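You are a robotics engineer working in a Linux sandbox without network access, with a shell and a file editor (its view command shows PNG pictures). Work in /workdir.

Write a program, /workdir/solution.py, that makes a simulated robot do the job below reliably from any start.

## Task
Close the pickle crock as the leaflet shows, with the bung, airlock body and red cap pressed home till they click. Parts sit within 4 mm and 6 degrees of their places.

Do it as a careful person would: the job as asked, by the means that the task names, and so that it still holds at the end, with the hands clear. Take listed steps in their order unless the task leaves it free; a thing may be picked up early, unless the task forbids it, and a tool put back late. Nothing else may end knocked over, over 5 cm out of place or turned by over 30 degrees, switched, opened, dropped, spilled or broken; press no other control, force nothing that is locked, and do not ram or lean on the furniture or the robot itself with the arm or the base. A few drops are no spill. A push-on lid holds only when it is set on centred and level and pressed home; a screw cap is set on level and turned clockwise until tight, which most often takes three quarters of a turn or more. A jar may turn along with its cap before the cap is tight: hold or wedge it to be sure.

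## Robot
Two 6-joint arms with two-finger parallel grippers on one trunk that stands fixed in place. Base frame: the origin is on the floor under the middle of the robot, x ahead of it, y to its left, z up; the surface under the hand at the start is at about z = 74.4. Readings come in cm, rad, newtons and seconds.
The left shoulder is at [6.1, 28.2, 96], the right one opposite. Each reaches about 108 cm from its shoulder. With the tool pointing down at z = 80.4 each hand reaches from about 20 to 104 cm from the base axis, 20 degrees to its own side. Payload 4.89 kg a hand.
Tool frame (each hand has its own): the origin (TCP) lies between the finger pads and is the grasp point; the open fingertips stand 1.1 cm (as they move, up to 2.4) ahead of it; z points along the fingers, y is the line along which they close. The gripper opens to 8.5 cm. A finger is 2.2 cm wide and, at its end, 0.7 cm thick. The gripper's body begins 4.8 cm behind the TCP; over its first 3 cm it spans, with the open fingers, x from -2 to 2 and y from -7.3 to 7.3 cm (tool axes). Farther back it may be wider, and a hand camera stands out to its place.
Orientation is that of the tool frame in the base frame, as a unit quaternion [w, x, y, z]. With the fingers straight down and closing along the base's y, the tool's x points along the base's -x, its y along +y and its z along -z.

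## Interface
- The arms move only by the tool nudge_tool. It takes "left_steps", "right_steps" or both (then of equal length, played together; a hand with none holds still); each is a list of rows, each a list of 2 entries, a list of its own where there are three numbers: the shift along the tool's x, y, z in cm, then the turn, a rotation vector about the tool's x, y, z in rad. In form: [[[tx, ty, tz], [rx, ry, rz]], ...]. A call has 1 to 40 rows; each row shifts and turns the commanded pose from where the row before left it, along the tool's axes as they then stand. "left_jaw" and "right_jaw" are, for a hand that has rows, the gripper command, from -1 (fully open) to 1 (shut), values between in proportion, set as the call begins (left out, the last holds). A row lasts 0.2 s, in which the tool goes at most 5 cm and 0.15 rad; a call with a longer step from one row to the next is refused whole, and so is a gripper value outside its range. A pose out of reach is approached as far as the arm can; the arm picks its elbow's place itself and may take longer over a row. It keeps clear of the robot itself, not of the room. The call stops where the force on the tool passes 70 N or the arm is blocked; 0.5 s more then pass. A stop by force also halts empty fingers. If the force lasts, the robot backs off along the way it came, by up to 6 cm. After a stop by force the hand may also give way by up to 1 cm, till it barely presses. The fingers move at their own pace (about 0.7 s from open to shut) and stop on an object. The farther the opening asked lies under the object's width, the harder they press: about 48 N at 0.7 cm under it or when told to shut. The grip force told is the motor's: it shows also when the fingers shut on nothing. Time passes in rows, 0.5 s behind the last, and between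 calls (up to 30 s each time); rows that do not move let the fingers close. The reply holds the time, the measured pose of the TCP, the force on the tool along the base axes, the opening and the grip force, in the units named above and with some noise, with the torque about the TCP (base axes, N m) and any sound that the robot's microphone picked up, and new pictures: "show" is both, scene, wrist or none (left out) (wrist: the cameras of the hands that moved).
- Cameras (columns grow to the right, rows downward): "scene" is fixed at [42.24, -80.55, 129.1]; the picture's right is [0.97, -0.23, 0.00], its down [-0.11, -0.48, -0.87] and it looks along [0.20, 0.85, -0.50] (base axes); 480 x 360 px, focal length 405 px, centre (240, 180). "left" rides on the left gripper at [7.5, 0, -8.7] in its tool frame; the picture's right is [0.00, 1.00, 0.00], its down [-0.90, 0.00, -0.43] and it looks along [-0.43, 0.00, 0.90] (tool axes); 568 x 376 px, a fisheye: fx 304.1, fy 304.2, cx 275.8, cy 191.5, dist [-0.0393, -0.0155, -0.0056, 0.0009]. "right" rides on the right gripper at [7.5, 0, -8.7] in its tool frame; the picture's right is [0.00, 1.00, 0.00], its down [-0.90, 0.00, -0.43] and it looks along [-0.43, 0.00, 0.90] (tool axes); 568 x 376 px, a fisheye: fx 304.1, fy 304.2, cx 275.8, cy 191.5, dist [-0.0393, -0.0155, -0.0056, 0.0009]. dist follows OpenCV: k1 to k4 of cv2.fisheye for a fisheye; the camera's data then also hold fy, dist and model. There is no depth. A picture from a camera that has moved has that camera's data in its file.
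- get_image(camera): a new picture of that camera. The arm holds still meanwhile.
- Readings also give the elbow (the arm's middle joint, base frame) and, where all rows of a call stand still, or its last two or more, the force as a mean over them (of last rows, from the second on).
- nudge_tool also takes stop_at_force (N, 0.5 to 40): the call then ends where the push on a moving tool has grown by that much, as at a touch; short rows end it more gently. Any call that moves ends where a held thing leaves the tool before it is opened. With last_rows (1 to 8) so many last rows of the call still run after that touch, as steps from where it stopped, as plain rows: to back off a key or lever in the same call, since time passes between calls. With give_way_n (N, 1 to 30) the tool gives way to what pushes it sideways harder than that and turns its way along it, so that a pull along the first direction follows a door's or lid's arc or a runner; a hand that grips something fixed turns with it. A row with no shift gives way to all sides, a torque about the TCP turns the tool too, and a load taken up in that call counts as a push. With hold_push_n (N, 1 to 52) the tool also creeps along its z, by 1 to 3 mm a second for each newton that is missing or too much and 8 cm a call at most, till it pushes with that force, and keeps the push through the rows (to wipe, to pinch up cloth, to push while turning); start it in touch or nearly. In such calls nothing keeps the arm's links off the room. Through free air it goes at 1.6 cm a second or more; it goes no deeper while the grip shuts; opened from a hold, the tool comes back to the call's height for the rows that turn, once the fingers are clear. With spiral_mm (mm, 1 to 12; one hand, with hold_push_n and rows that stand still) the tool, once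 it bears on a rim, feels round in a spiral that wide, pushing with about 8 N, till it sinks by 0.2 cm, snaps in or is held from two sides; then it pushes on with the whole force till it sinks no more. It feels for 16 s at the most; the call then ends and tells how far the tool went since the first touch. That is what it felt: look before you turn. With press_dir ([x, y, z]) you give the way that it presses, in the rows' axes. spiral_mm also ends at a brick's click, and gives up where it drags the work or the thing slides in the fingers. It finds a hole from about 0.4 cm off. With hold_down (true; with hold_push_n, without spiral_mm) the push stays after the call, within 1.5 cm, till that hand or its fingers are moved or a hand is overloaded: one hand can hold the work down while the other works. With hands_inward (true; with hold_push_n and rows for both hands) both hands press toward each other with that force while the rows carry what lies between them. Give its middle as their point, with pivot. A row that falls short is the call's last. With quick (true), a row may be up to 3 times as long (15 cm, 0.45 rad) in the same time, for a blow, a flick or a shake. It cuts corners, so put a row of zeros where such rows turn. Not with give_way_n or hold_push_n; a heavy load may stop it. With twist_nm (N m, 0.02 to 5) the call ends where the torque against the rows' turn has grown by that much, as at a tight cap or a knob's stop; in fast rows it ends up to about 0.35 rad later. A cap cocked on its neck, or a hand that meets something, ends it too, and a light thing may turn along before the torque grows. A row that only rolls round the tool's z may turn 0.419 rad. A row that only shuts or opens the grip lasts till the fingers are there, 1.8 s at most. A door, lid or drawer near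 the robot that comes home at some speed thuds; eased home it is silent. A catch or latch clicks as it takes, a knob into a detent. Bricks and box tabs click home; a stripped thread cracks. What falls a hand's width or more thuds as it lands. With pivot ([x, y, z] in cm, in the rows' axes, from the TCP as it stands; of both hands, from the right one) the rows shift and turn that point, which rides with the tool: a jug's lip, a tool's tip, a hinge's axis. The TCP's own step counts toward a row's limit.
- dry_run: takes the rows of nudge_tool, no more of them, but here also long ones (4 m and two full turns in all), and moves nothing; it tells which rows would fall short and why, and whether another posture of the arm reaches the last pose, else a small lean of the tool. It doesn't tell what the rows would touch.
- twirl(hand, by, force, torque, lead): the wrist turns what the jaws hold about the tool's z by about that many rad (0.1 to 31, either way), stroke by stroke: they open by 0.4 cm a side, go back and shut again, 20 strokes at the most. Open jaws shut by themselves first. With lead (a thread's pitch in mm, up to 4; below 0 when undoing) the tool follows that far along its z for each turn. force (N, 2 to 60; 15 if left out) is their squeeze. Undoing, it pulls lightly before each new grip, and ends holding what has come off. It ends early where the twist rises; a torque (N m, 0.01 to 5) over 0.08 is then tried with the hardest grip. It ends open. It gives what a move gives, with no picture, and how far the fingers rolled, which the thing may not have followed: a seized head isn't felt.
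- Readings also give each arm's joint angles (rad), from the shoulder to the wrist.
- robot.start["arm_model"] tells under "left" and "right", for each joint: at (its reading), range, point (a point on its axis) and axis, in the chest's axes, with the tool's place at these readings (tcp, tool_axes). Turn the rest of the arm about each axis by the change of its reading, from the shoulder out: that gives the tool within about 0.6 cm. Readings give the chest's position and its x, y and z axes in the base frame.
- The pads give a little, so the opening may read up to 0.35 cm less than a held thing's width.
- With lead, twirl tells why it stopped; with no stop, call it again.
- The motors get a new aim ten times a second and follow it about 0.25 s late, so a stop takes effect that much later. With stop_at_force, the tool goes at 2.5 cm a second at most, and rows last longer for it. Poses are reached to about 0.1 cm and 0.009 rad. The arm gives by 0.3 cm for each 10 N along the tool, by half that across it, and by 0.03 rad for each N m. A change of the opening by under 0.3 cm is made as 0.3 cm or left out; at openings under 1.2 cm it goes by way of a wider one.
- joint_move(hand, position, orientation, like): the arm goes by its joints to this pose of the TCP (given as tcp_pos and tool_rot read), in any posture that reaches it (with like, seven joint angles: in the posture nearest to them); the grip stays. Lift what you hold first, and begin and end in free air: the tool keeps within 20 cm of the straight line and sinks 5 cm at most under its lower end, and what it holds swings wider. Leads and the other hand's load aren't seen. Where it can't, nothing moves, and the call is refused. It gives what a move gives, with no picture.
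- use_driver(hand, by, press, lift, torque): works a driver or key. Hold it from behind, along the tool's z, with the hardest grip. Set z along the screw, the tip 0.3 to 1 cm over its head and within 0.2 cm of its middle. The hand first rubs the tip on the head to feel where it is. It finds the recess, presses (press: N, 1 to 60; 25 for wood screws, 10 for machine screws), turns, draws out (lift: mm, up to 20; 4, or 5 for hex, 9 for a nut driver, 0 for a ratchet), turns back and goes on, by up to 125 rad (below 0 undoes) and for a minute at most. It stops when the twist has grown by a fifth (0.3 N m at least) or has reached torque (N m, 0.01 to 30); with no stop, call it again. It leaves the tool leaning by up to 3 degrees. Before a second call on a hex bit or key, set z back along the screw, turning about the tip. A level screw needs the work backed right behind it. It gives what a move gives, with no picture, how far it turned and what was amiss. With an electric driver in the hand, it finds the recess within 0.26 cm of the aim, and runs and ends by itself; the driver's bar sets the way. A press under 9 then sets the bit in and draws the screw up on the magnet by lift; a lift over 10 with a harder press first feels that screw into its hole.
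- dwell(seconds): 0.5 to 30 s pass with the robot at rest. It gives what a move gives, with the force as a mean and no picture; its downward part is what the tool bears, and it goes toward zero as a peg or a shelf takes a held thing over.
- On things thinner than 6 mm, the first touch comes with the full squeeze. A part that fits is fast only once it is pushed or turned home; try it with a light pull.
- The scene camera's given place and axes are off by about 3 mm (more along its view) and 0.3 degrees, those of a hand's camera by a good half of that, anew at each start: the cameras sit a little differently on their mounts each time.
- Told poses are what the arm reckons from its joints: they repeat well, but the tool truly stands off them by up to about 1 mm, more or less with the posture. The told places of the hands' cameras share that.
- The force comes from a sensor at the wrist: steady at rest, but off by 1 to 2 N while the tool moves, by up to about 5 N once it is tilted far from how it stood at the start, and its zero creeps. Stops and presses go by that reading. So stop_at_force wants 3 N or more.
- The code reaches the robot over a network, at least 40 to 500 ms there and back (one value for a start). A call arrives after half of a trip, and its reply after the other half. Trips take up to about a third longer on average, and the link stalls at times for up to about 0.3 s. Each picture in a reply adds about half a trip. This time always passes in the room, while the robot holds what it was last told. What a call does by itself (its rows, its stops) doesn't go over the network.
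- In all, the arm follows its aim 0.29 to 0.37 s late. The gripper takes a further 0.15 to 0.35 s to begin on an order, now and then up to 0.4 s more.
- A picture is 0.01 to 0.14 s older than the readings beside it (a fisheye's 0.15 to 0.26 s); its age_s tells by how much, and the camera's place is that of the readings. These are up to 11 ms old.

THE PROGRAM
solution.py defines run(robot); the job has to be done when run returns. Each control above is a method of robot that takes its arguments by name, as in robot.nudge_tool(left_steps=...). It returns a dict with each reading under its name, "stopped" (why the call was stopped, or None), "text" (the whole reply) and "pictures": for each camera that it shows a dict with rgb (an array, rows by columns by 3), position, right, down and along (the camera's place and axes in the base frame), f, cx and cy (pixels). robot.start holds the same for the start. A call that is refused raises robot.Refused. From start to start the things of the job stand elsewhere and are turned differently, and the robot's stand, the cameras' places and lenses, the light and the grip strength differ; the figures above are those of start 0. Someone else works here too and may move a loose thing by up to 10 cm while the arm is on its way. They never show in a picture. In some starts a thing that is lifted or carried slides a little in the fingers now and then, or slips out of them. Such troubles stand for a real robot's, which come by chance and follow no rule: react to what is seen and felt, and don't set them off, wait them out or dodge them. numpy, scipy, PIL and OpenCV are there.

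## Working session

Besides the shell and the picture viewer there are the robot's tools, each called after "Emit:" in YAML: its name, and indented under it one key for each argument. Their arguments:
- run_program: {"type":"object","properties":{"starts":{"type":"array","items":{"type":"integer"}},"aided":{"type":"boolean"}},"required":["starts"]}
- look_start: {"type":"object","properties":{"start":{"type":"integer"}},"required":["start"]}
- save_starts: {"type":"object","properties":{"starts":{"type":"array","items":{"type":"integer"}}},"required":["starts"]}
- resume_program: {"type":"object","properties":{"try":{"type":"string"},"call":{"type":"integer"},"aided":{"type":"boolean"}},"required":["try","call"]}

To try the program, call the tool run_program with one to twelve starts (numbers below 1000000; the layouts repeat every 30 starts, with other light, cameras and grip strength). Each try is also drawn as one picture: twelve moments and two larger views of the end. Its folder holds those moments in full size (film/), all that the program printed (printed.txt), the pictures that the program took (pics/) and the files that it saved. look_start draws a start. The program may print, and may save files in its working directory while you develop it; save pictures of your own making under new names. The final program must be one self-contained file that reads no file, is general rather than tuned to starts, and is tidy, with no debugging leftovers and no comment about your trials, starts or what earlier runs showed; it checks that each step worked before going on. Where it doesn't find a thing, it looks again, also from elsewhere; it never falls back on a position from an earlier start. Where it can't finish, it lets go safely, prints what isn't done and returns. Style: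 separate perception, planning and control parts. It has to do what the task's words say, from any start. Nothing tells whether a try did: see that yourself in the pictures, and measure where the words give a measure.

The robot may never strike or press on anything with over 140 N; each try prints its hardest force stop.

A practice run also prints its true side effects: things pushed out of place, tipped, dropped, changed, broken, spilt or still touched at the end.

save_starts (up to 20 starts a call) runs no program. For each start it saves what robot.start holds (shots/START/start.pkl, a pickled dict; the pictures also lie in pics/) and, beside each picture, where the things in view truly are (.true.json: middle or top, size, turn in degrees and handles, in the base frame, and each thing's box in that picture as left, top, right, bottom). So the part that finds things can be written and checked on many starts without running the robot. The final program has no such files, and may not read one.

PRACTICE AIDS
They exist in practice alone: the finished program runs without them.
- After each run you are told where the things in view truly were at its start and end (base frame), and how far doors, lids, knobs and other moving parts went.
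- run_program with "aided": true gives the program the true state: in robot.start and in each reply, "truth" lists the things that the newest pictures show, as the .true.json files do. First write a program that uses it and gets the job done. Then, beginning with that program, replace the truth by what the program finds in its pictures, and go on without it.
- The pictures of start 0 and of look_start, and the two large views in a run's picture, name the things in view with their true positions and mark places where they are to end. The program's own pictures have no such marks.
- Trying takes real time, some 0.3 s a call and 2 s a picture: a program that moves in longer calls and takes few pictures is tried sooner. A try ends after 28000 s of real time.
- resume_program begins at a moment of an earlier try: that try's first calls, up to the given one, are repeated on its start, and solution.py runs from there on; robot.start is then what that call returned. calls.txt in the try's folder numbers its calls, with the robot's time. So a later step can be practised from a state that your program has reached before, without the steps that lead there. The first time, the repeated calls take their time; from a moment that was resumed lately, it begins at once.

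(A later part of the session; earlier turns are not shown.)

```bash
cd /workdir && ls -la . src dev runs | head -100 && wc -l src/*.py && cat src/a_head.py
```

```text
.:
total 36
drwxr-xr-x  8 agent agent 4096 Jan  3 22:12 .
drwxr-xr-x 22 root  root  4096 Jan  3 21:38 ..
drwxr-xr-x  2 agent agent 4096 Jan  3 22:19 dev
drwxr-xr-x  2 agent agent 4096 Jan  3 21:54 pics
drwxr-xr-x 19 agent agent 4096 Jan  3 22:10 runs
drwxr-xr-x 42 agent agent 4096 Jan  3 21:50 shots
-rw-r--r--  1 agent agent 3128 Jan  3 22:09 solution.py
drwxr-xr-x  2 agent agent 4096 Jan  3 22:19 src
drwxr-xr-x  3 agent agent 4096 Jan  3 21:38 start0

dev:
total 160
drwxr-xr-x 2 agent agent  4096 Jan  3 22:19 .
drwxr-xr-x 8 agent agent  4096 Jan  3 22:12 ..
-rw-r--r-- 1 agent agent  2567 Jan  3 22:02 base.py
-rw-r--r-- 1 agent agent   741 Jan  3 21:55 c1.py
-rw-r--r-- 1 agent agent   742 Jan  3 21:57 c2.py
-rw-r--r-- 1 agent agent  3467 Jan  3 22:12 c3.py
-rw-r--r-- 1 agent agent  1461 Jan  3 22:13 c4.py
-rw-r--r-- 1 agent agent   798 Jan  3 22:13 c5.py
-rw-r--r-- 1 agent agent   935 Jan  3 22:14 c6.py
-rw-r--r-- 1 agent agent   646 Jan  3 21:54 cam.py
-rw-r--r-- 1 agent agent  2357 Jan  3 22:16 fitrims.py
-rw-r--r-- 1 agent agent  2540 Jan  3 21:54 hough.py
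-rw-r--r-- 1 agent agent  1520 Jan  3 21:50 l2.py
-rw-r--r-- 1 agent agent  1965 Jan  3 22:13 lib.py
-rw-r--r-- 1 agent agent   774 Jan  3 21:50 lst.py
-rw-r--r-- 1 agent agent   623 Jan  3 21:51 mont.py
-rw-r--r-- 1 agent agent   883 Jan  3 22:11 o1.py
-rw-r--r-- 1 agent agent   692 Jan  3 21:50 p1.py
-rw-r--r-- 1 agent agent  1096 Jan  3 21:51 p2.py
-rw-r--r-- 1 agent agent   518 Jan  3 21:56 p3.py
-rw-r--r-- 1 agent agent  1423 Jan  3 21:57 p4.py
-rw-r--r-- 1 agent agent  2095 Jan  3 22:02 p5.py
-rw-r--r-- 1 agent agent   561 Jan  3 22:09 p6.py
-rw-r--r-- 1 agent agent 53837 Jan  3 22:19 sol.py
-rw-r--r-- 1 agent agent  1229 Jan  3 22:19 t1.py
-rw-r--r-- 1 agent agent  1129 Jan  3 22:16 t2.py
-rw-r--r-- 1 agent agent   529 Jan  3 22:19 t3.py

runs:
total 76
drwxr-xr-x 19 agent agent 4096 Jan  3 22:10 .
drwxr-xr-x  8 agent agent 4096 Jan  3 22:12 ..
drwxr-xr-x  4 agent agent 4096 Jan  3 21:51 003_start0
drwxr-xr-x  4 agent agent 4096 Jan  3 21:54 004_start0
drwxr-xr-x  4 agent agent 4096 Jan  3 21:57 005_start0
drwxr-xr-x  4 agent agent 4096 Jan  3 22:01 006_start0
drwxr-xr-x  4 agent agent 4096 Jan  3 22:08 007_start0
drwxr-xr-x  4 agent agent 4096 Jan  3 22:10 008_start60
drwxr-xr-x  4 agent agent 4096 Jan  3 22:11 008_start61
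drwxr-xr-x  4 agent agent 4096 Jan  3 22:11 008_start62
drwxr-xr-x  4 agent agent 4096 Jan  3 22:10 008_start63
drwxr-xr-x  4 agent agent 4096 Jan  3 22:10 008_start65
drwxr-xr-x  4 agent agent 4096 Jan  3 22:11 008_start70
drwxr-xr-x  4 agent agent 4096 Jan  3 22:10 008_start72
drwxr-xr-x  4 agent agent 4096 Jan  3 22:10 008_start73
drwxr-xr-x  4 agent agent 4096 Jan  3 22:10 008_start82
drwxr-xr-x  4 agent agent 4096 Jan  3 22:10 008_start83
drwxr-xr-x  4 agent agent 4096 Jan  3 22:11 008_start84
drwxr-xr-x  4 agent agent 4096 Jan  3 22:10 008_start87

src:
total 72
drwxr-xr-x 2 agent agent  4096 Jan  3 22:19 .
drwxr-xr-x 8 agent agent  4096 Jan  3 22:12 ..
-rw-r--r-- 1 agent agent  6767 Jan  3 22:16 a_head.py
-rw-r--r-- 1 agent agent 12734 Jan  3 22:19 b_view.py
-rw-r--r-- 1 agent agent 13661 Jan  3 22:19 c_find.py
-rw-r--r-- 1 agent agent 20675 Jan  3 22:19 d_plan.py
  192 src/a_head.py
  256 src/b_view.py
  271 src/c_find.py
  377 src/d_plan.py
 1096 total
"""Close the pickle crock: plate, two weights, gasket, lid, bung, airlock body, float, cap.

Lengths are in cm, angles in rad, forces in N, all in the robot's base frame unless noted.
The file has five parts: the model of the parts, perception, planning, control and the job.
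"""
from dataclasses import dataclass, replace
from functools import cached_property

import cv2
import numpy as np
from scipy import ndimage
from scipy.spatial.transform import Rotation

# ======================================================================================
# Model: geometry helpers, the gripper and the parts
# ======================================================================================

X, Y, UP = np.eye(3)
SIDES = {"left": 1, "right": -1}
TOOL_DOWN = np.diag([-1.0, 1.0, -1.0])
FULL_OPENING = 8.5
PAD_HALF_WIDTH = 1.1
TABLE_GUESS = 74.4
CAMERA_MOUNT = np.array([7.5, 0.0, -8.7])
CAMERA_PITCH = 0.4447
CAMERA_AXES = np.array([[0.0, 1.0, 0.0],
                        [-np.cos(CAMERA_PITCH), 0.0, -np.sin(CAMERA_PITCH)],
                        [-np.sin(CAMERA_PITCH), 0.0, np.cos(CAMERA_PITCH)]])


def norm(v):
    return np.linalg.norm(v, axis=-1)


def unit(v):
    return v / (norm(v)[..., None] + 1e-12)


def turn(rotvec):
    return Rotation.from_rotvec(rotvec).as_matrix()


def rotvec(matrix):
    return Rotation.from_matrix(matrix).as_rotvec()


def angle_between(a, b):
    return float(np.arctan2(norm(np.cross(a, b)), a @ b))


def heading(yaw):
    return np.array([np.cos(yaw), np.sin(yaw), 0.0])


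def at_height(point, z):
    return np.array([point[0], point[1], z])


def fingertip(opening):
    """How far the fingertips stand ahead of the TCP; they swing on links 5.7 cm long."""
    return np.sqrt(5.7 ** 2 - (opening / 2 - 0.65) ** 2) - 3.3


@dataclass(frozen=True, eq=False)
class Pose:
    """A frame: origin p and axes in the columns of R."""
    p: np.ndarray
    R: np.ndarray

    def outward(self, points):
        return points @ self.R.T + self.p

    def inward(self, points):
        return (points - self.p) @ self.R

    def shifted(self, shift):
        return Pose(self.p + shift, self.R)

    def turned(self, rotation, pivot):
        return Pose(pivot + rotation @ (self.p - pivot), rotation @ self.R)

    def times(self, other):
        return Pose(self.outward(other.p), self.R @ other.R)

    def inverse(self):
        return Pose(-self.p @ self.R, self.R.T)

    @property
    def axis(self):
        return self.R[:, 2]


@dataclass(frozen=True, eq=False)
class Shape:
    """A round part: its bulk as coaxial tubes (inner radius, outer radius, from z, to z) and the
    circles (radius, z) that show as edges. Other shapes have only straight edges."""
    name: str
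    colour: str = ""
    tubes: tuple = ()
    rims: tuple = ()
    edges: tuple = ()

    @cached_property
    def radius(self):
        return max(tube[1] for tube in self.tubes)

    @cached_property
    def height(self):
        return max(tube[3] for tube in self.tubes)


def mirrored(edges):
    return tuple(np.array(edge) * [1, side, 1] for edge in edges for side in (1, -1))


CROCK = Shape("crock", "brown",
              ((0, 6.2, 0, 7.5), (5.4, 6.2, 7.5, 12.2), (5.6, 7.38, 12.2, 13.0), (6.95, 7.38, 13.0, 14.6)),
              ((6.2, 0.2), (5.38, 7.5), (5.4, 11.45), (6.95, 14.6), (7.38, 14.6)))
PLATE = Shape("brine plate", "white", ((0, 5.25, 0, 0.4), (0, 0.78, 0.4, 4.7), (0, 0.5, 4.7, 5.0)),
              ((5.25, 0.4), (0.78, 4.7), (0.5, 5.0)))
WEIGHT = Shape("weight", "blue", ((1.1, 2.9, 0, 0.2), (0.88, 2.9, 0.2, 1.5), (1.1, 2.9, 1.5, 1.7)),
               ((2.9, 0), (2.9, 1.7), (0.88, 1.5), (1.1, 1.7)))
GASKET = Shape("gasket", "orange", ((5.55, 6.7, 0, 0.9),), ((5.55, 0), (6.7, 0), (5.55, 0.9), (6.7, 0.9)))
LID = Shape("lid", "brown", ((1.08, 6.7, 0, 0.7), (1.08, 2.1, 0.7, 2.7), (1.25, 2.1, 2.7, 2.9)),
            ((6.7, 0.1), (6.7, 0.7), (1.08, 2.7), (1.25, 2.9), (2.1, 2.9)))
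BUNG = Shape("bung", "black", ((0.52, 0.88, 0, 0.15), (0.52, 1.02, 0.15, 1.2), (0.52, 1.7, 1.2, 2.3),
                               (0.7, 1.7, 2.3, 2.5)),
             ((0.88, 0), (1.7, 1.2), (1.7, 2.5), (0.52, 2.3)))
BODY = Shape("airlock body", "glass", ((0, 0.4, 0, 0.12), (0, 0.5, 0.12, 2.0), (0, 1.75, 2.0, 2.4),
                                       (1.45, 1.75, 2.4, 7.2)),
             ((0.4, 0), (1.75, 2.0), (1.45, 7.2), (1.75, 7.15)))
FLOAT = Shape("float", "green", ((0.8, 1.1, 0, 3.1), (0, 1.0, 3.1, 3.2)),
              ((0.8, 0), (1.08, 0), (1.05, 3.15)))
CAP = Shape("red cap", "red", ((1.8, 2.14, 0, 1.25), (0, 2.0, 1.25, 1.4)),
            ((1.8, 0), (2.14, 0), (2.14, 1.25), (2.0, 1.4)))
HOLDER = Shape("airlock holder", "wood", ((0, 5.0, 0, 2.4),))

LEAFLET_HALF_WIDTH, LEAFLET_RUN, LEAFLET_HEIGHT, LEAFLET_DEPTH = 21.0, 13.4, 26.5, 19.3
LEAFLET = Shape("leaflet", "paper", edges=mirrored((
    ((0, 0, 0.2), (0, LEAFLET_HALF_WIDTH, 0.2)),
    ((0, LEAFLET_HALF_WIDTH, 0.2), (LEAFLET_RUN, LEAFLET_HALF_WIDTH, LEAFLET_HEIGHT)))))

# The outline of the open fingers as the hand camera sees it, in the tool frame.
FINGERS = Shape("fingers", edges=mirrored((
#FINGERS
    ((0.472, 4.27, 1.136), (-0.728, 4.27, 1.132)),
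    ((-1.128, 4.299, 0.329), (-1.128, 4.294, -2.171)),
    ((1.072, 4.35, 0.85), (1.072, 4.8, 0.86)),
    ((1.072, 4.955, 0.73), (1.072, 4.955, 0.179)),
    ((1.072, 5.315, -0.471), (1.072, 5.318, -2.471)),
    ((1.072, 5.854, -3.39), (1.072, 6.299, -3.554)),
    ((1.072, 7.555, -4.071), (1.072, 7.443, -4.969)),
#END
)))


@dataclass(frozen=True, eq=False)
class Thing:
    """A shape at a pose whose origin is the middle of its foot."""
    shape: Shape
    pose: Pose

    def point(self, along):
        return self.pose.p + along * self.pose.axis

    @property
    def middle(self):
        return self.point(self.shape.height / 2) if self.shape.tubes else self.pose.p

    @property
    def lean(self):
        return angle_between(self.pose.axis, UP)

    def shifted(self, shift):
        return Thing(self.shape, self.pose.shifted(shift))

    def turned(self, rotation, pivot=None):
        return Thing(self.shape, self.pose.turned(rotation, self.middle if pivot is None else pivot))

    def hull(self, count=16):
        """Points on the outer rims of all tubes."""
        ring = np.array([heading(a) for a in np.linspace(0, 2 * np.pi, count, endpoint=False)])
        return self.pose.outward(np.concatenate(
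            [ring * outer + UP * z for _, outer, low, high in self.shape.tubes for z in (low, high)]))

    def resting(self, z):
        """The same thing raised or lowered so that it rests on the level z."""
        return self.shifted(UP * (z - self.hull(48)[:, 2].min()))


def upright(shape, point, z):
    return Thing(shape, Pose(at_height(point, z), np.eye(3)))
```

```bash
cd /workdir && cat src/b_view.py
```

```text
# ======================================================================================
# Perception: cameras, edge fitting and finding things on the table
# ======================================================================================

TABLE_RGB = np.array([135.0, 158.0, 156.0])
FISHEYE_RADIUS = 0.96


@dataclass(frozen=True, eq=False)
class View:
    """A picture with its camera's pose (axes: right, down, along) and the hand that took it."""
    picture: dict
    camera: Pose
    tool: Pose = None
    opening: float = FULL_OPENING

    def project(self, points):
        x, y, z = np.moveaxis(self.camera.inward(points), -1, 0)
        lens = self.picture
        off_axis = np.hypot(x, y) + 1e-9
        angle = np.minimum(np.arctan2(off_axis, z), 1.4)
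        if lens.get("model") == "fisheye":
            scale = angle * np.polyval([*lens["dist"][::-1], 1.0], angle ** 2) / off_axis
        else:
            scale = np.tan(angle) / off_axis
        return np.stack([lens["cx"] - 0.5 + lens["f"] * scale * x,
                         lens["cy"] - 0.5 + lens.get("fy", lens["f"]) * scale * y], -1)

    def in_frame(self, pixels):
        rows, columns = self.picture["rgb"].shape[:2]
        centre = [self.picture["cx"], self.picture["cy"]]
        return ((pixels > 4).all(-1) & (pixels < [columns - 5, rows - 16]).all(-1)
                & (norm(pixels - centre) < FISHEYE_RADIUS * self.picture["f"]))

    def sees(self, points, blockers=()):
        """Which points lie in the picture and are hidden neither by the fingers nor by blockers."""
        pixels = self.project(points)
        seen = self.in_frame(pixels) & (sample(self.finger_mask, pixels) < 0.5)
        for blocker in blockers:
            seen &= ~hides(blocker, points, self.camera.p, grow=0.1)
        return seen

    @cached_property
    def finger_mask(self):
        mask = np.zeros(self.picture["rgb"].shape[:2], np.float32)
        if self.tool is None:
            return mask
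        tip, inner = fingertip(self.opening), self.opening / 2
        blocks = (((1.1, inner, inner + 0.7, tip), (1.1, inner, inner + 0.7, tip - 3.8)),
                  ((1.0, inner, inner + 1.2, tip - 0.9), (1.0, inner, inner + 1.2, tip - 3.8)),
                  ((1.3, inner, inner + 1.5, tip - 3.7), (1.5, inner, inner + 3.2, tip - 4.6),
                   (1.9, 0.7, 6.5, -6.5)))
        for side in (1, -1):
            for block in blocks:
                corners = np.array([[x, side * y, z] for half, near, far, z in block
                                    for x in (half, -half) for y in (near, far)])
                pixels = self.project(self.tool.outward(corners)).round().astype(np.int32)
                cv2.fillConvexPoly(mask, cv2.convexHull(pixels), 1.0)
        return cv2.dilate(mask, np.ones((7, 7), np.uint8))

    @cached_property
    def colours(self):
        """The picture, balanced so that the worktop has its usual colour."""
        rgb = self.picture["rgb"].astype(np.float32)
        pixels = rgb[::4, ::4].reshape(-1, 3)
        bright = pixels[:, 1] > 0.6 * np.percentile(pixels[:, 1], 75)
        cool = pixels[:, 0] <= 1.03 * pixels[:, 1]
        chosen = bright & cool if (bright & cool).mean() > 0.05 else bright
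        return cv2.GaussianBlur(rgb * (TABLE_RGB / np.median(pixels[chosen], 0)).astype(np.float32),
                                (0, 0), 0.7)

    @cached_property
    def tints(self):
        """The picture with its tints boosted, which brings out clear plastic."""
        r, g, b = np.moveaxis(self.colours, -1, 0)
        return cv2.GaussianBlur(np.dstack([g, 7 * (b - g), 3 * (r - 0.87 * g)]), (0, 0), 0.9)

    @cached_property
    def colour_edges(self):
        return edge_field(np.sqrt(self.colours + 12) * 24)

    @cached_property
    def tint_edges(self):
        return edge_field(self.tints)


def edge_field(image):
    """Per pixel: how clearly it lies on an edge (0 to 1) times cos and sin of twice its normal."""
    gx = cv2.Sobel(image, cv2.CV_32F, 1, 0, scale=1 / 8)
    gy = cv2.Sobel(image, cv2.CV_32F, 0, 1, scale=1 / 8)
    tensor = np.dstack([(gx * gx - gy * gy).mean(-1), 2 * (gx * gy).mean(-1)])
    strength = np.sqrt(norm(tensor))
    clarity = (strength / (cv2.dilate(strength, np.ones((5, 5), np.uint8)) + 1e-3)) ** 2
    clarity *= strength ** 2 / (strength ** 2 + 2.5 ** 2)
    return (unit(tensor) * clarity[..., None]).astype(np.float32)


def sample(image, pixels, interpolation=cv2.INTER_LINEAR):
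    """Interpolated image values at an array of pixels."""
    grid = pixels.reshape(-1, pixels.shape[-2], 2).astype(np.float32)
    if not grid.size:
        return np.zeros(pixels.shape[:-1] + image.shape[2:])
    values = cv2.remap(image, grid, None, interpolation, borderMode=cv2.BORDER_REPLICATE)
    return values.reshape(pixels.shape[:-1] + image.shape[2:])


def hides(thing, points, eye, grow=-0.03):
    """Which points a round thing, grown by some margin, hides from an eye."""
    start = thing.pose.inward(points)
    ray = thing.pose.inward(eye) - start
    rise = np.where(abs(ray[..., 2]) < 1e-6, 1e-6, ray[..., 2])
    a = (ray[..., :2] ** 2).sum(-1) + 1e-12
    b = (ray[..., :2] * start[..., :2]).sum(-1)
    c = (start[..., :2] ** 2).sum(-1)
    hidden = np.zeros(points.shape[:-1], bool)
    for inner, outer, low, high in thing.shape.tubes:
        ends = (np.clip((low - grow - start[..., 2]) / rise, 0, 1),
                np.clip((high + grow - start[..., 2]) / rise, 0, 1))
        first, last = np.minimum(*ends), np.maximum(*ends)
        entry, leave, closest = ((a * t + 2 * b) * t + c for t in (first, last, np.clip(-b / a, first, last)))
        hidden |= ((last > first) & (closest < (outer + grow) ** 2)
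                   & (np.maximum(entry, leave) > max(inner - grow, 0) ** 2))
    return hidden


def outline(thing, view, blockers=()):
    """Points on the visible edges of a thing and, for each, the edge's normal in the picture."""
    points, tangents = [], []
    lines = list(thing.shape.edges)
    eye = thing.pose.inward(view.camera.p)
    for _, outer, low, high in thing.shape.tubes:
        if norm(eye[:2]) > 1.2 * outer and high - low > 0.45:
            for side in (1, -1):
                spoke = outer * heading(np.arctan2(eye[1], eye[0]) + side * np.arccos(outer / norm(eye[:2])))
                lines.append((spoke + UP * low, spoke + UP * high))
    for start, end in lines:
        seen_length = norm(np.cross(end - start, unit(eye - start)))
        count = int(np.clip(3 * seen_length, 1 if thing.shape.tubes else 8, 14))
        points.append(start + (np.arange(count)[:, None] + 0.5) / count * (end - start))
        tangents.append(np.tile(unit(end - start), (count, 1)))
    for radius, z in thing.shape.rims:
        angles = np.linspace(0, 2 * np.pi, int(32 * np.sqrt(radius)), endpoint=False)
        spokes = np.stack([np.cos(angles), np.sin(angles), 0 * angles], -1)
        points.append(radius * spokes + UP * z)
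        tangents.append(np.cross(UP, spokes))
    points = thing.pose.outward(np.concatenate(points))
    tangents = np.concatenate(tangents) @ thing.pose.R.T
    if thing.shape is not FINGERS:
        seen = view.sees(points, blockers) & ~hides(thing, points, view.camera.p)
        points, tangents = points[seen], tangents[seen]
    direction = unit(view.project(points + 0.01 * tangents) - view.project(points))
    return points, direction[:, ::-1] * [1, -1]


def edge_scores(thing, views, shifts, blockers=()):
    """For each shift of a thing, the share (0 to 1) of its outline that lies on picture edges."""
    total, count = np.zeros(len(shifts)), 12.0
    for view in views:
        points, normals = outline(thing, view, blockers)
        if len(points) < 6:
            continue
        edges = view.tint_edges if thing.shape is BODY else view.colour_edges
        field = sample(edges, view.project(points + shifts[:, None]))
        doubled = np.stack([normals[:, 0] ** 2 - normals[:, 1] ** 2, 2 * normals.prod(1)], -1)
        along = np.maximum((field * doubled).sum(-1), 0)
        weight = np.clip((40 / norm(view.camera.p - thing.middle)) ** 2, 0.4, 1.0)
        total += weight * (along ** 3 / ((field ** 2).sum(-1) + 1e-6)).sum(1)
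        count += weight * len(points)
    return total / count


def edge_score(thing, views, blockers=()):
    return edge_scores(thing, views, np.zeros((1, 3)), blockers)[0]


def grid(reach, step, first=X, second=Y):
    """Shifts on a square grid, within a circle, in the plane of two directions."""
    ticks = np.arange(-round(reach / step), round(reach / step) + 1) * step
    shifts = (ticks[:, None, None] * first + ticks[None, :, None] * second).reshape(-1, 3)
    return shifts[norm(shifts) < reach + step / 2]


def best_match(guesses, views, shifts, blockers=()):
    """The guess and shift whose outline matches the pictures best."""
    scores = np.array([edge_scores(guess, views, shifts, blockers) for guess in guesses])
    which, shift = np.unravel_index(scores.argmax(), scores.shape)
    return guesses[which].shifted(shifts[shift])


def edge_offsets(image, pixels, normals, reach):
    """Along each normal: how far the nearest clear edge lies (px), and how much to trust it."""
    steps = np.arange(-reach - 1, reach + 1.01, 0.25)
    profile = sample(image, pixels[:, None] + steps[:, None] * normals[:, None], cv2.INTER_CUBIC)
    slope = norm(profile[:, 6:] - profile[:, :-6]) / 2.6
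    steps = steps[4:-4]
    before, here, after = slope[:, :-2], slope[:, 1:-1], slope[:, 2:]
    peaks = np.where((here >= before) & (here > after), here, 0)
    pick = np.arange(len(pixels)), (np.sqrt(peaks) * np.exp(-(steps / reach) ** 2)).argmax(1)
    bend = np.minimum(before[pick] - 2 * here[pick] + after[pick], -1e-6)
    offsets = steps[pick[1]] + 0.25 * np.clip((before[pick] - after[pick]) / (2 * bend), -0.5, 0.5)
    return offsets, peaks[pick] ** 2 / (peaks[pick] ** 2 + 5.0 ** 2)


def refine(thing, views, freedom, blockers=(), frame=np.eye(3), pivot=None, prior=None):
    """Fit a thing's outline to the picture edges.

    freedom holds how far it may plausibly lie from the prior: three shifts along and three
    turns about the axes of frame; a zero locks that motion.
    """
    free = np.flatnonzero(freedom)
    stiffness = np.diag(1 / np.array(freedom, float)[free] ** 2)
    pivot = thing.pose.inward(thing.middle if pivot is None else pivot)
    home = (prior or thing).pose
    for reach in (3.0, 2.5, 2.0, 2.0):
        centre = thing.pose.outward(pivot)
        rows, offsets, trust = [], [], []
        for view in views:
            points, normals = outline(thing, view, blockers)
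            if len(points) < 6:
                continue
            pixels = view.project(points)
            motions = [frame[:, k] if k < 3 else np.cross(frame[:, k - 3], points - centre) for k in free]
            rows.append(np.stack([((view.project(points + 1e-3 * motion) - pixels) * normals).sum(1) / 1e-3
                                  for motion in motions], 1))
            found = edge_offsets(view.tints if thing.shape is BODY else view.colours, pixels, normals, reach)
            offsets.append(found[0])
            trust.append(found[1])
        if not rows:
            return thing
        rows, offsets, trust = np.concatenate(rows), np.concatenate(offsets), np.concatenate(trust)
        gone = np.concatenate([(centre - home.outward(pivot)) @ frame,
                               rotvec(thing.pose.R @ home.R.T) @ frame])[free]
        step = np.zeros(6)
        for scale in (2.0, 1.2, 0.8, 0.6, 0.5):
            weighted = rows.T * (trust / (1 + ((offsets - rows @ step[free]) / scale) ** 2) ** 1.5)
            step[free] = np.linalg.solve(weighted @ rows + stiffness, weighted @ offsets - stiffness @ gone)
        thing = thing.turned(turn(frame @ step[3:]), centre).shifted(frame @ step[:3])
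    return thing


def told_camera(picture):
    axes = np.array([picture["right"], picture["down"], picture["along"]], float).T
    return Pose(np.array(picture["position"], float), Rotation.from_matrix(axes).as_matrix())


def find_mount(pictures):
    """The true pose of a hand camera in its tool frame, from pictures of the open fingers."""
    nominal, tool = Pose(CAMERA_MOUNT, CAMERA_AXES.T), Pose(np.zeros(3), np.eye(3))
    views = [View(picture, nominal, tool, FULL_OPENING) for picture in pictures]
    sight = unit(CAMERA_MOUNT)
    guesses = [Thing(FINGERS, tool.shifted(sight * depth)) for depth in np.arange(-0.75, 0.76, 0.15)]
    fingers = best_match(guesses, views[:3], grid(0.65, 0.05, Y, np.cross(Y, sight)))
    fingers = refine(fingers, views, (1, 1, 1, 5e-4, 5e-4, 5e-4), pivot=CAMERA_MOUNT)
    return fingers.pose.inverse().times(nominal)
```

```bash
cd /workdir && cat src/c_find.py
```

```text
def ramp(value, zero, one):
    return np.clip((value - zero) / (one - zero), 0, 1)


def likeness(colour, rgb):
    """How much (0 to 1) balanced picture values look like a named colour."""
    r, g, b = np.moveaxis(np.log((rgb + 10) / (TABLE_RGB + 10).astype(np.float32)), -1, 0)
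    if colour == "blue":
        return ramp(b - g, 0.1, 0.28) * ramp(b - r, 0.05, 0.35)
    if colour == "green":
        return ramp(g - r, 0.12, 0.35) * ramp(g - b, 0.08, 0.25)
    if colour == "red":
        return ramp(r - g, 0.3, 0.6) * ramp(b - g, -0.18, -0.04)
    if colour == "orange":
        return ramp(r - g, 0.35, 0.65) * ramp(g - b, 0.05, 0.25)
    if colour == "brown":
        return ramp(r - g, 0.2, 0.45) * ramp(g - b, -0.06, 0.08)
    if colour == "wood":
        return ramp(g - b, 0.07, 0.18) * ramp(r - g, 0.55, 0.4) * ramp(r - g, 0.05, 0.12) * ramp(g, -0.35, -0.1)
    if colour == "black":
        return ramp(np.maximum(np.maximum(r, g), b), -0.45, -0.8)
    if colour == "white":
        return ramp(np.minimum(r - 0.12, b), -0.02, 0.2) * ramp(r - g, 0.04, 0.11)
    if colour == "paper":
        return ramp(r - g, 0.04, 0.12)
    return ramp(abs(r - g), 0.26, 0.16) * ramp(abs(b - g), 0.2, 0.12) * ramp(g, -0.9, -0.6)


def resting_ways(shape, point, table):
    """The ways a part can rest at a place on the table: the usual ones and those after a fall."""
    standing = upright(shape, point, table)

    def leaning(lean, yaws):
        return [standing.turned(turn(UP * yaw) @ turn(Y * lean)).resting(table) for yaw in yaws]

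    around = np.radians(np.arange(0, 360, 10))
    if shape is BODY:
        return leaning(np.pi / 2, around), leaning(np.pi, [0])
    if shape is FLOAT:
        return [standing], leaning(np.pi, [0]) + leaning(np.pi / 2, around)
    if shape is BUNG:
        return [standing], leaning(np.pi, [0]) + leaning(np.pi / 2, around) + leaning(1.0, around)
    if shape is CAP:
        return [standing], leaning(np.pi, [0]) + leaning(np.pi / 2, around)
    if shape is WEIGHT:
        return [standing], leaning(np.pi / 2, around[:18])
    if shape is LID:
        return [standing], leaning(np.pi, [0])
    return [standing], []


class TableMap:
    """Several views laid over each other on a level grid, to search the worktop for things."""

    CELL = 0.4
    XS, YS = np.arange(26, 122, CELL), np.arange(-78, 82, CELL)

    def __init__(self, views, table, blockers=()):
        self.views, self.table, self.blockers = views, table, blockers
        self.cells = np.stack([*np.meshgrid(self.XS, self.YS, indexing="ij"),
                               np.full((len(self.XS), len(self.YS)), table)], -1)
        self.levels = {}

    def layers(self, height):
        """Each view's colours and weights on the grid, at a height over the table."""
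        if height not in self.levels:
            points = self.cells + UP * height
            self.levels[height] = []
            for view in self.views:
                ray = view.camera.p - points
                weight = view.sees(points, self.blockers) * unit(ray)[..., 2] * 40 / np.maximum(norm(ray), 30)
                self.levels[height].append((sample(view.colours, view.project(points)), weight))
        return self.levels[height]

    def evidence(self, colour, height):
        total, weights = 0, 0.05
        for rgb, weight in self.layers(height):
            total = total + weight * (self.sheen(rgb) if colour == "glass" else likeness(colour, rgb))
            weights = weights + weight
        return (total / weights).astype(np.float32)

    @staticmethod
    def sheen(rgb):
        """Clear plastic shows as a patch a little bluer, and in streaks lighter, than the worktop round it."""
        def over_ground(values, scale):
            coded = np.clip(values * scale + 128, 0, 255).astype(np.uint8)
            return (coded.astype(np.float32) - cv2.medianBlur(coded, 27)) / scale

        _, g, b = np.moveaxis(np.log((rgb + 10) / 166), -1, 0)
        bluer, lighter = over_ground(b - g, 600), over_ground(g, 200)
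        return (ramp(bluer + 0.1 * np.clip(lighter, -0.1, 0.15), 0.005, 0.035) * ramp(bluer, 0.2, 0.12)
                * likeness("worktop", rgb))

    @cached_property
    def inland(self):
        """How far each cell lies inside the worktop's edge."""
        worktop = ndimage.binary_opening(self.evidence("worktop", 1.3) > 0.7, iterations=2)
        unseen = sum(weight for _, weight in self.layers(1.3)) < 0.2
        labels, _ = ndimage.label(~worktop & ~unseen)
        beyond = (np.bincount(labels.ravel()) * self.CELL ** 2 > 330)[labels] & (labels > 0)
        beyond[0] = True
        return ndimage.distance_transform_edt(~beyond) * self.CELL

    def disc_mean(self, values, inner, outer):
        ticks = np.arange(-int(outer / self.CELL), int(outer / self.CELL) + 1) * self.CELL
        radius = np.hypot(*np.meshgrid(ticks, ticks))
        kernel = ((radius >= inner) & (radius <= outer)).astype(np.float32)
        return cv2.filter2D(values, -1, kernel / kernel.sum(), borderType=cv2.BORDER_CONSTANT)

    def candidates(self, shape, others, count=4):
        """Places where the shape's colour stands out from the worktop, best first, with a rating."""
        height = 14.0 if shape is CROCK else 1.3
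        radius = {BODY: 2.2, HOLDER: 3.8, FLOAT: 1.3}.get(shape, shape.radius)
        colour = self.evidence(shape.colour, height)
        rating = self.disc_mean(colour, 5.5 if shape in (CROCK, GASKET) else 0, radius)
        rating -= self.disc_mean(colour, radius + 1.2, radius + 2.6)
        if shape is GASKET:
            rating -= self.disc_mean(colour, 0, 4.5)
        rating *= self.disc_mean(self.evidence("worktop", height), radius + 1.2, radius + 3.5)
        if shape is not CROCK:
            rating *= ramp(self.inland, 4, 8) if shape is BODY else ramp(self.inland, 0, 3)
        for other in others:
            rating[footprint_gap(other, self.cells) < 0.6 * radius] = 0
        peaks = np.argwhere((rating == ndimage.maximum_filter(rating, 11)) & (rating > 0.04))
        peaks = sorted(map(tuple, peaks), key=lambda cell: -rating[cell])[:count]
        return [(self.cells[cell], rating[cell]) for cell in peaks if rating[cell] > 0.3 * rating[peaks[0]]]

    def find(self, shape, others=()):
        """The best match of a round part that is none of the others, or None."""
        best, best_rating = None, 0
        for point, rating in self.candidates(shape, others):
            thing, score = self.fit_at(shape, point)
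            if score > least_score(shape) and score * np.sqrt(rating) > best_rating:
                best, best_rating = thing, score * np.sqrt(rating)
        return best

    def fit_at(self, shape, point):
        views = [view for view in self.views if view.sees(point + UP * [[1], [shape.height]], self.blockers).any()]
        views = sorted(views, key=lambda view: norm(view.camera.p - point))[:5]
        fits = []
        for guesses, favour in zip(resting_ways(shape, point, self.table), (1.0, 0.85)):
            if guesses:
                thing = best_match(guesses, views, grid(max(1.5, 0.35 * shape.radius), 0.2), self.blockers)
                thing = refine(thing, views, (1, 1, 0, 0, 0, 0.2), self.blockers)
                fits.append((thing, favour * edge_score(thing, views, self.blockers)))
        return max(fits, key=lambda fit: fit[1])

    def find_crock(self):
        """The crock with its height left free, which also tells the level of the table."""
        fits = []
        for point, _ in self.candidates(CROCK, (), 3):
            guesses = [upright(CROCK, point, self.table + rise) for rise in np.arange(-2.0, 1.7, 0.4)]
            views = sorted(self.views, key=lambda view: norm(view.camera.p + 15 * X - point))[:5]
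            crock = refine(best_match(guesses, views, grid(2.0, 0.25)), self.views, (1, 1, 1, 0, 0, 0))
            fits.append((crock, edge_score(crock, self.views)))
        crock, score = max(fits, key=lambda fit: fit[1], default=(None, 0))
        return crock if score > least_score(CROCK) else None

    def find_holder(self, others):
        places = [point for point, rating in self.candidates(HOLDER, others, 1) if rating > 0.15]
        return upright(HOLDER, places[0], self.table) if places else None

    def find_leaflet(self):
        """The leaflet, found by its lower edge: a wide strip of paper with worktop before and beside it."""
        paper = self.evidence("paper", 1.3)
        ticks = np.arange(-70, 71) * self.CELL
        offsets = np.stack([*np.meshgrid(ticks, ticks, indexing="ij"), np.zeros((141, 141))], -1)
        guesses = []
        for yaw in np.radians(np.arange(-36, 37, 2)):
            ahead, aside, _ = np.moveaxis(offsets @ turn(UP * yaw), -1, 0)
            within, strip = abs(aside) < LEAFLET_HALF_WIDTH, (ahead > 0) & (ahead < 6)
            zones = (strip & within, (ahead < 0) & (ahead > -4) & within, strip & ~within & (abs(aside) < 26))
            kernel = sum(share * zone / zone.sum() for share, zone in zip((1, -0.6, -0.4), zones))
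            rating = cv2.filter2D(paper, -1, kernel.astype(np.float32), borderType=cv2.BORDER_REPLICATE)
            cell = np.unravel_index(rating.argmax(), rating.shape)
            guesses.append((rating[cell], Thing(LEAFLET, Pose(self.cells[cell], turn(UP * yaw)))))
        rating, leaflet = max(guesses, key=lambda guess: guess[0])
        if rating < 0.2:
            return None
        turned = [leaflet.turned(turn(UP * yaw)) for yaw in np.radians(np.arange(-3, 3.1, 1))]
        return refine(best_match(turned, self.views, grid(2.4, 0.3), self.blockers), self.views,
                      (1, 1, 0, 0, 0, 0.1), self.blockers)


def least_score(shape):
    """The least share of a shape's outline that has to show for it to count as seen."""
    return 0.09 if shape is BODY else 0.2


def footprint_gap(thing, points):
    """How far points lie, seen from above, outside the ground that a thing covers."""
    if thing.shape is LEAFLET:
        ahead, aside, _ = np.moveaxis(thing.pose.inward(points), -1, 0)
        return np.maximum(-ahead, abs(aside) - LEAFLET_HALF_WIDTH)
    reach = max(thing.shape.radius, np.sin(thing.lean) * thing.shape.height / 2)
    return norm((points - thing.middle)[..., :2]) - reach


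def find_near(thing, views, reach, blockers=()):
    """A resting thing, found within reach of where it is expected, or None."""
    guesses = [thing]
    if np.sin(thing.lean) > 0.3:
        guesses = [thing.turned(turn(UP * yaw)) for yaw in np.radians(np.arange(-9, 10, 3))]
    found = best_match(guesses, views, grid(reach, max(0.08, reach / 16)), blockers)
    found = refine(found, views, (1, 1, 0, 0, 0, 0.2), blockers)
    return found if edge_score(found, views, blockers) > least_score(thing.shape) else None


def find_in_hand(expected, view):
    """A carried part, looked for round its expected pose in case it has slid in the fingers."""
    tool = view.tool
    pivot = tool.outward(UP * (fingertip(view.opening) - 0.6))
    guesses = [expected.turned(turn(tool.R[:, 1] * tilt), pivot) for tilt in np.radians(np.arange(-18, 19, 3))]
    found = best_match(guesses, [view], grid(1.2, 0.08, tool.R[:, 0], tool.R[:, 2]))
    found = refine(found, [view], (0.2, 0.05, 0.2, 0.005, 0.1, 0.005), frame=tool.R, pivot=pivot)
    kept = refine(expected, [view], (0.01, 0.01, 0.01, 0, 0.002, 0), frame=tool.R, pivot=pivot)
    return found if edge_score(found, [view]) > 1.15 * edge_score(kept, [view]) + 0.01 else kept


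@dataclass
class Scene:
    """What is known of the worktop: its level, the crock with the parts set in it, and the rest."""
    table: float
    crock: Thing
    fitted: list
    loose: list
    fixtures: list
    ground: np.ndarray

    @property
    def stack(self):
        return [self.crock, *self.fitted]

    def things(self, without=()):
        return [thing for thing in self.stack + self.loose + self.fixtures if thing not in without]

    def move_crock(self, crock):
        self.fitted = [part.shifted(crock.pose.p - self.crock.pose.p) for part in self.fitted]
        self.crock = crock


def read_scene(views, wanted, earlier=None):
    """Find the crock, the wanted shapes and what else stands on the table; None without a crock."""
    crock = TableMap(views, earlier.table if earlier else TABLE_GUESS).find_crock()
    if crock is None:
        return None
    scene = Scene(crock.pose.p[2], crock, [], [], [], np.zeros((0, 3)))
    if earlier:
        scene = replace(earlier, loose=[], fixtures=[])
        scene.move_crock(refine(crock.resting(earlier.table), views, (1, 1, 0, 0, 0, 0)))
    chart = TableMap(views, scene.table, scene.stack)
    leaflet = chart.find_leaflet()
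    scene.fixtures += [leaflet] if leaflet else []
    for shape in (GASKET, LID, PLATE, WEIGHT, HOLDER, CAP, FLOAT, BUNG, BODY):
        for _ in range(wanted.count(shape)):
            part = chart.find(shape, scene.things())
            scene.loose += [part] if part else []
        if shape is HOLDER:
            holder = chart.find_holder(scene.things())
            scene.fixtures += [holder] if holder else []
    if not earlier:
        levels = [refine(part, views, (1, 1, 1, 0, 0, 0), scene.stack).pose.p[2]
                  for part in scene.loose if part.shape in (GASKET, LID, PLATE, WEIGHT)]
        scene.table = float(np.median([scene.table, *levels]))
        scene.crock = scene.crock.resting(scene.table)
        scene.loose = [part.resting(scene.table) for part in scene.loose]
    free = (chart.inland > 12) & (norm((chart.cells - scene.crock.pose.p)[..., :2]) < 40)
    scene.ground = chart.cells[::6, ::6][free[::6, ::6]]
    return scene
```

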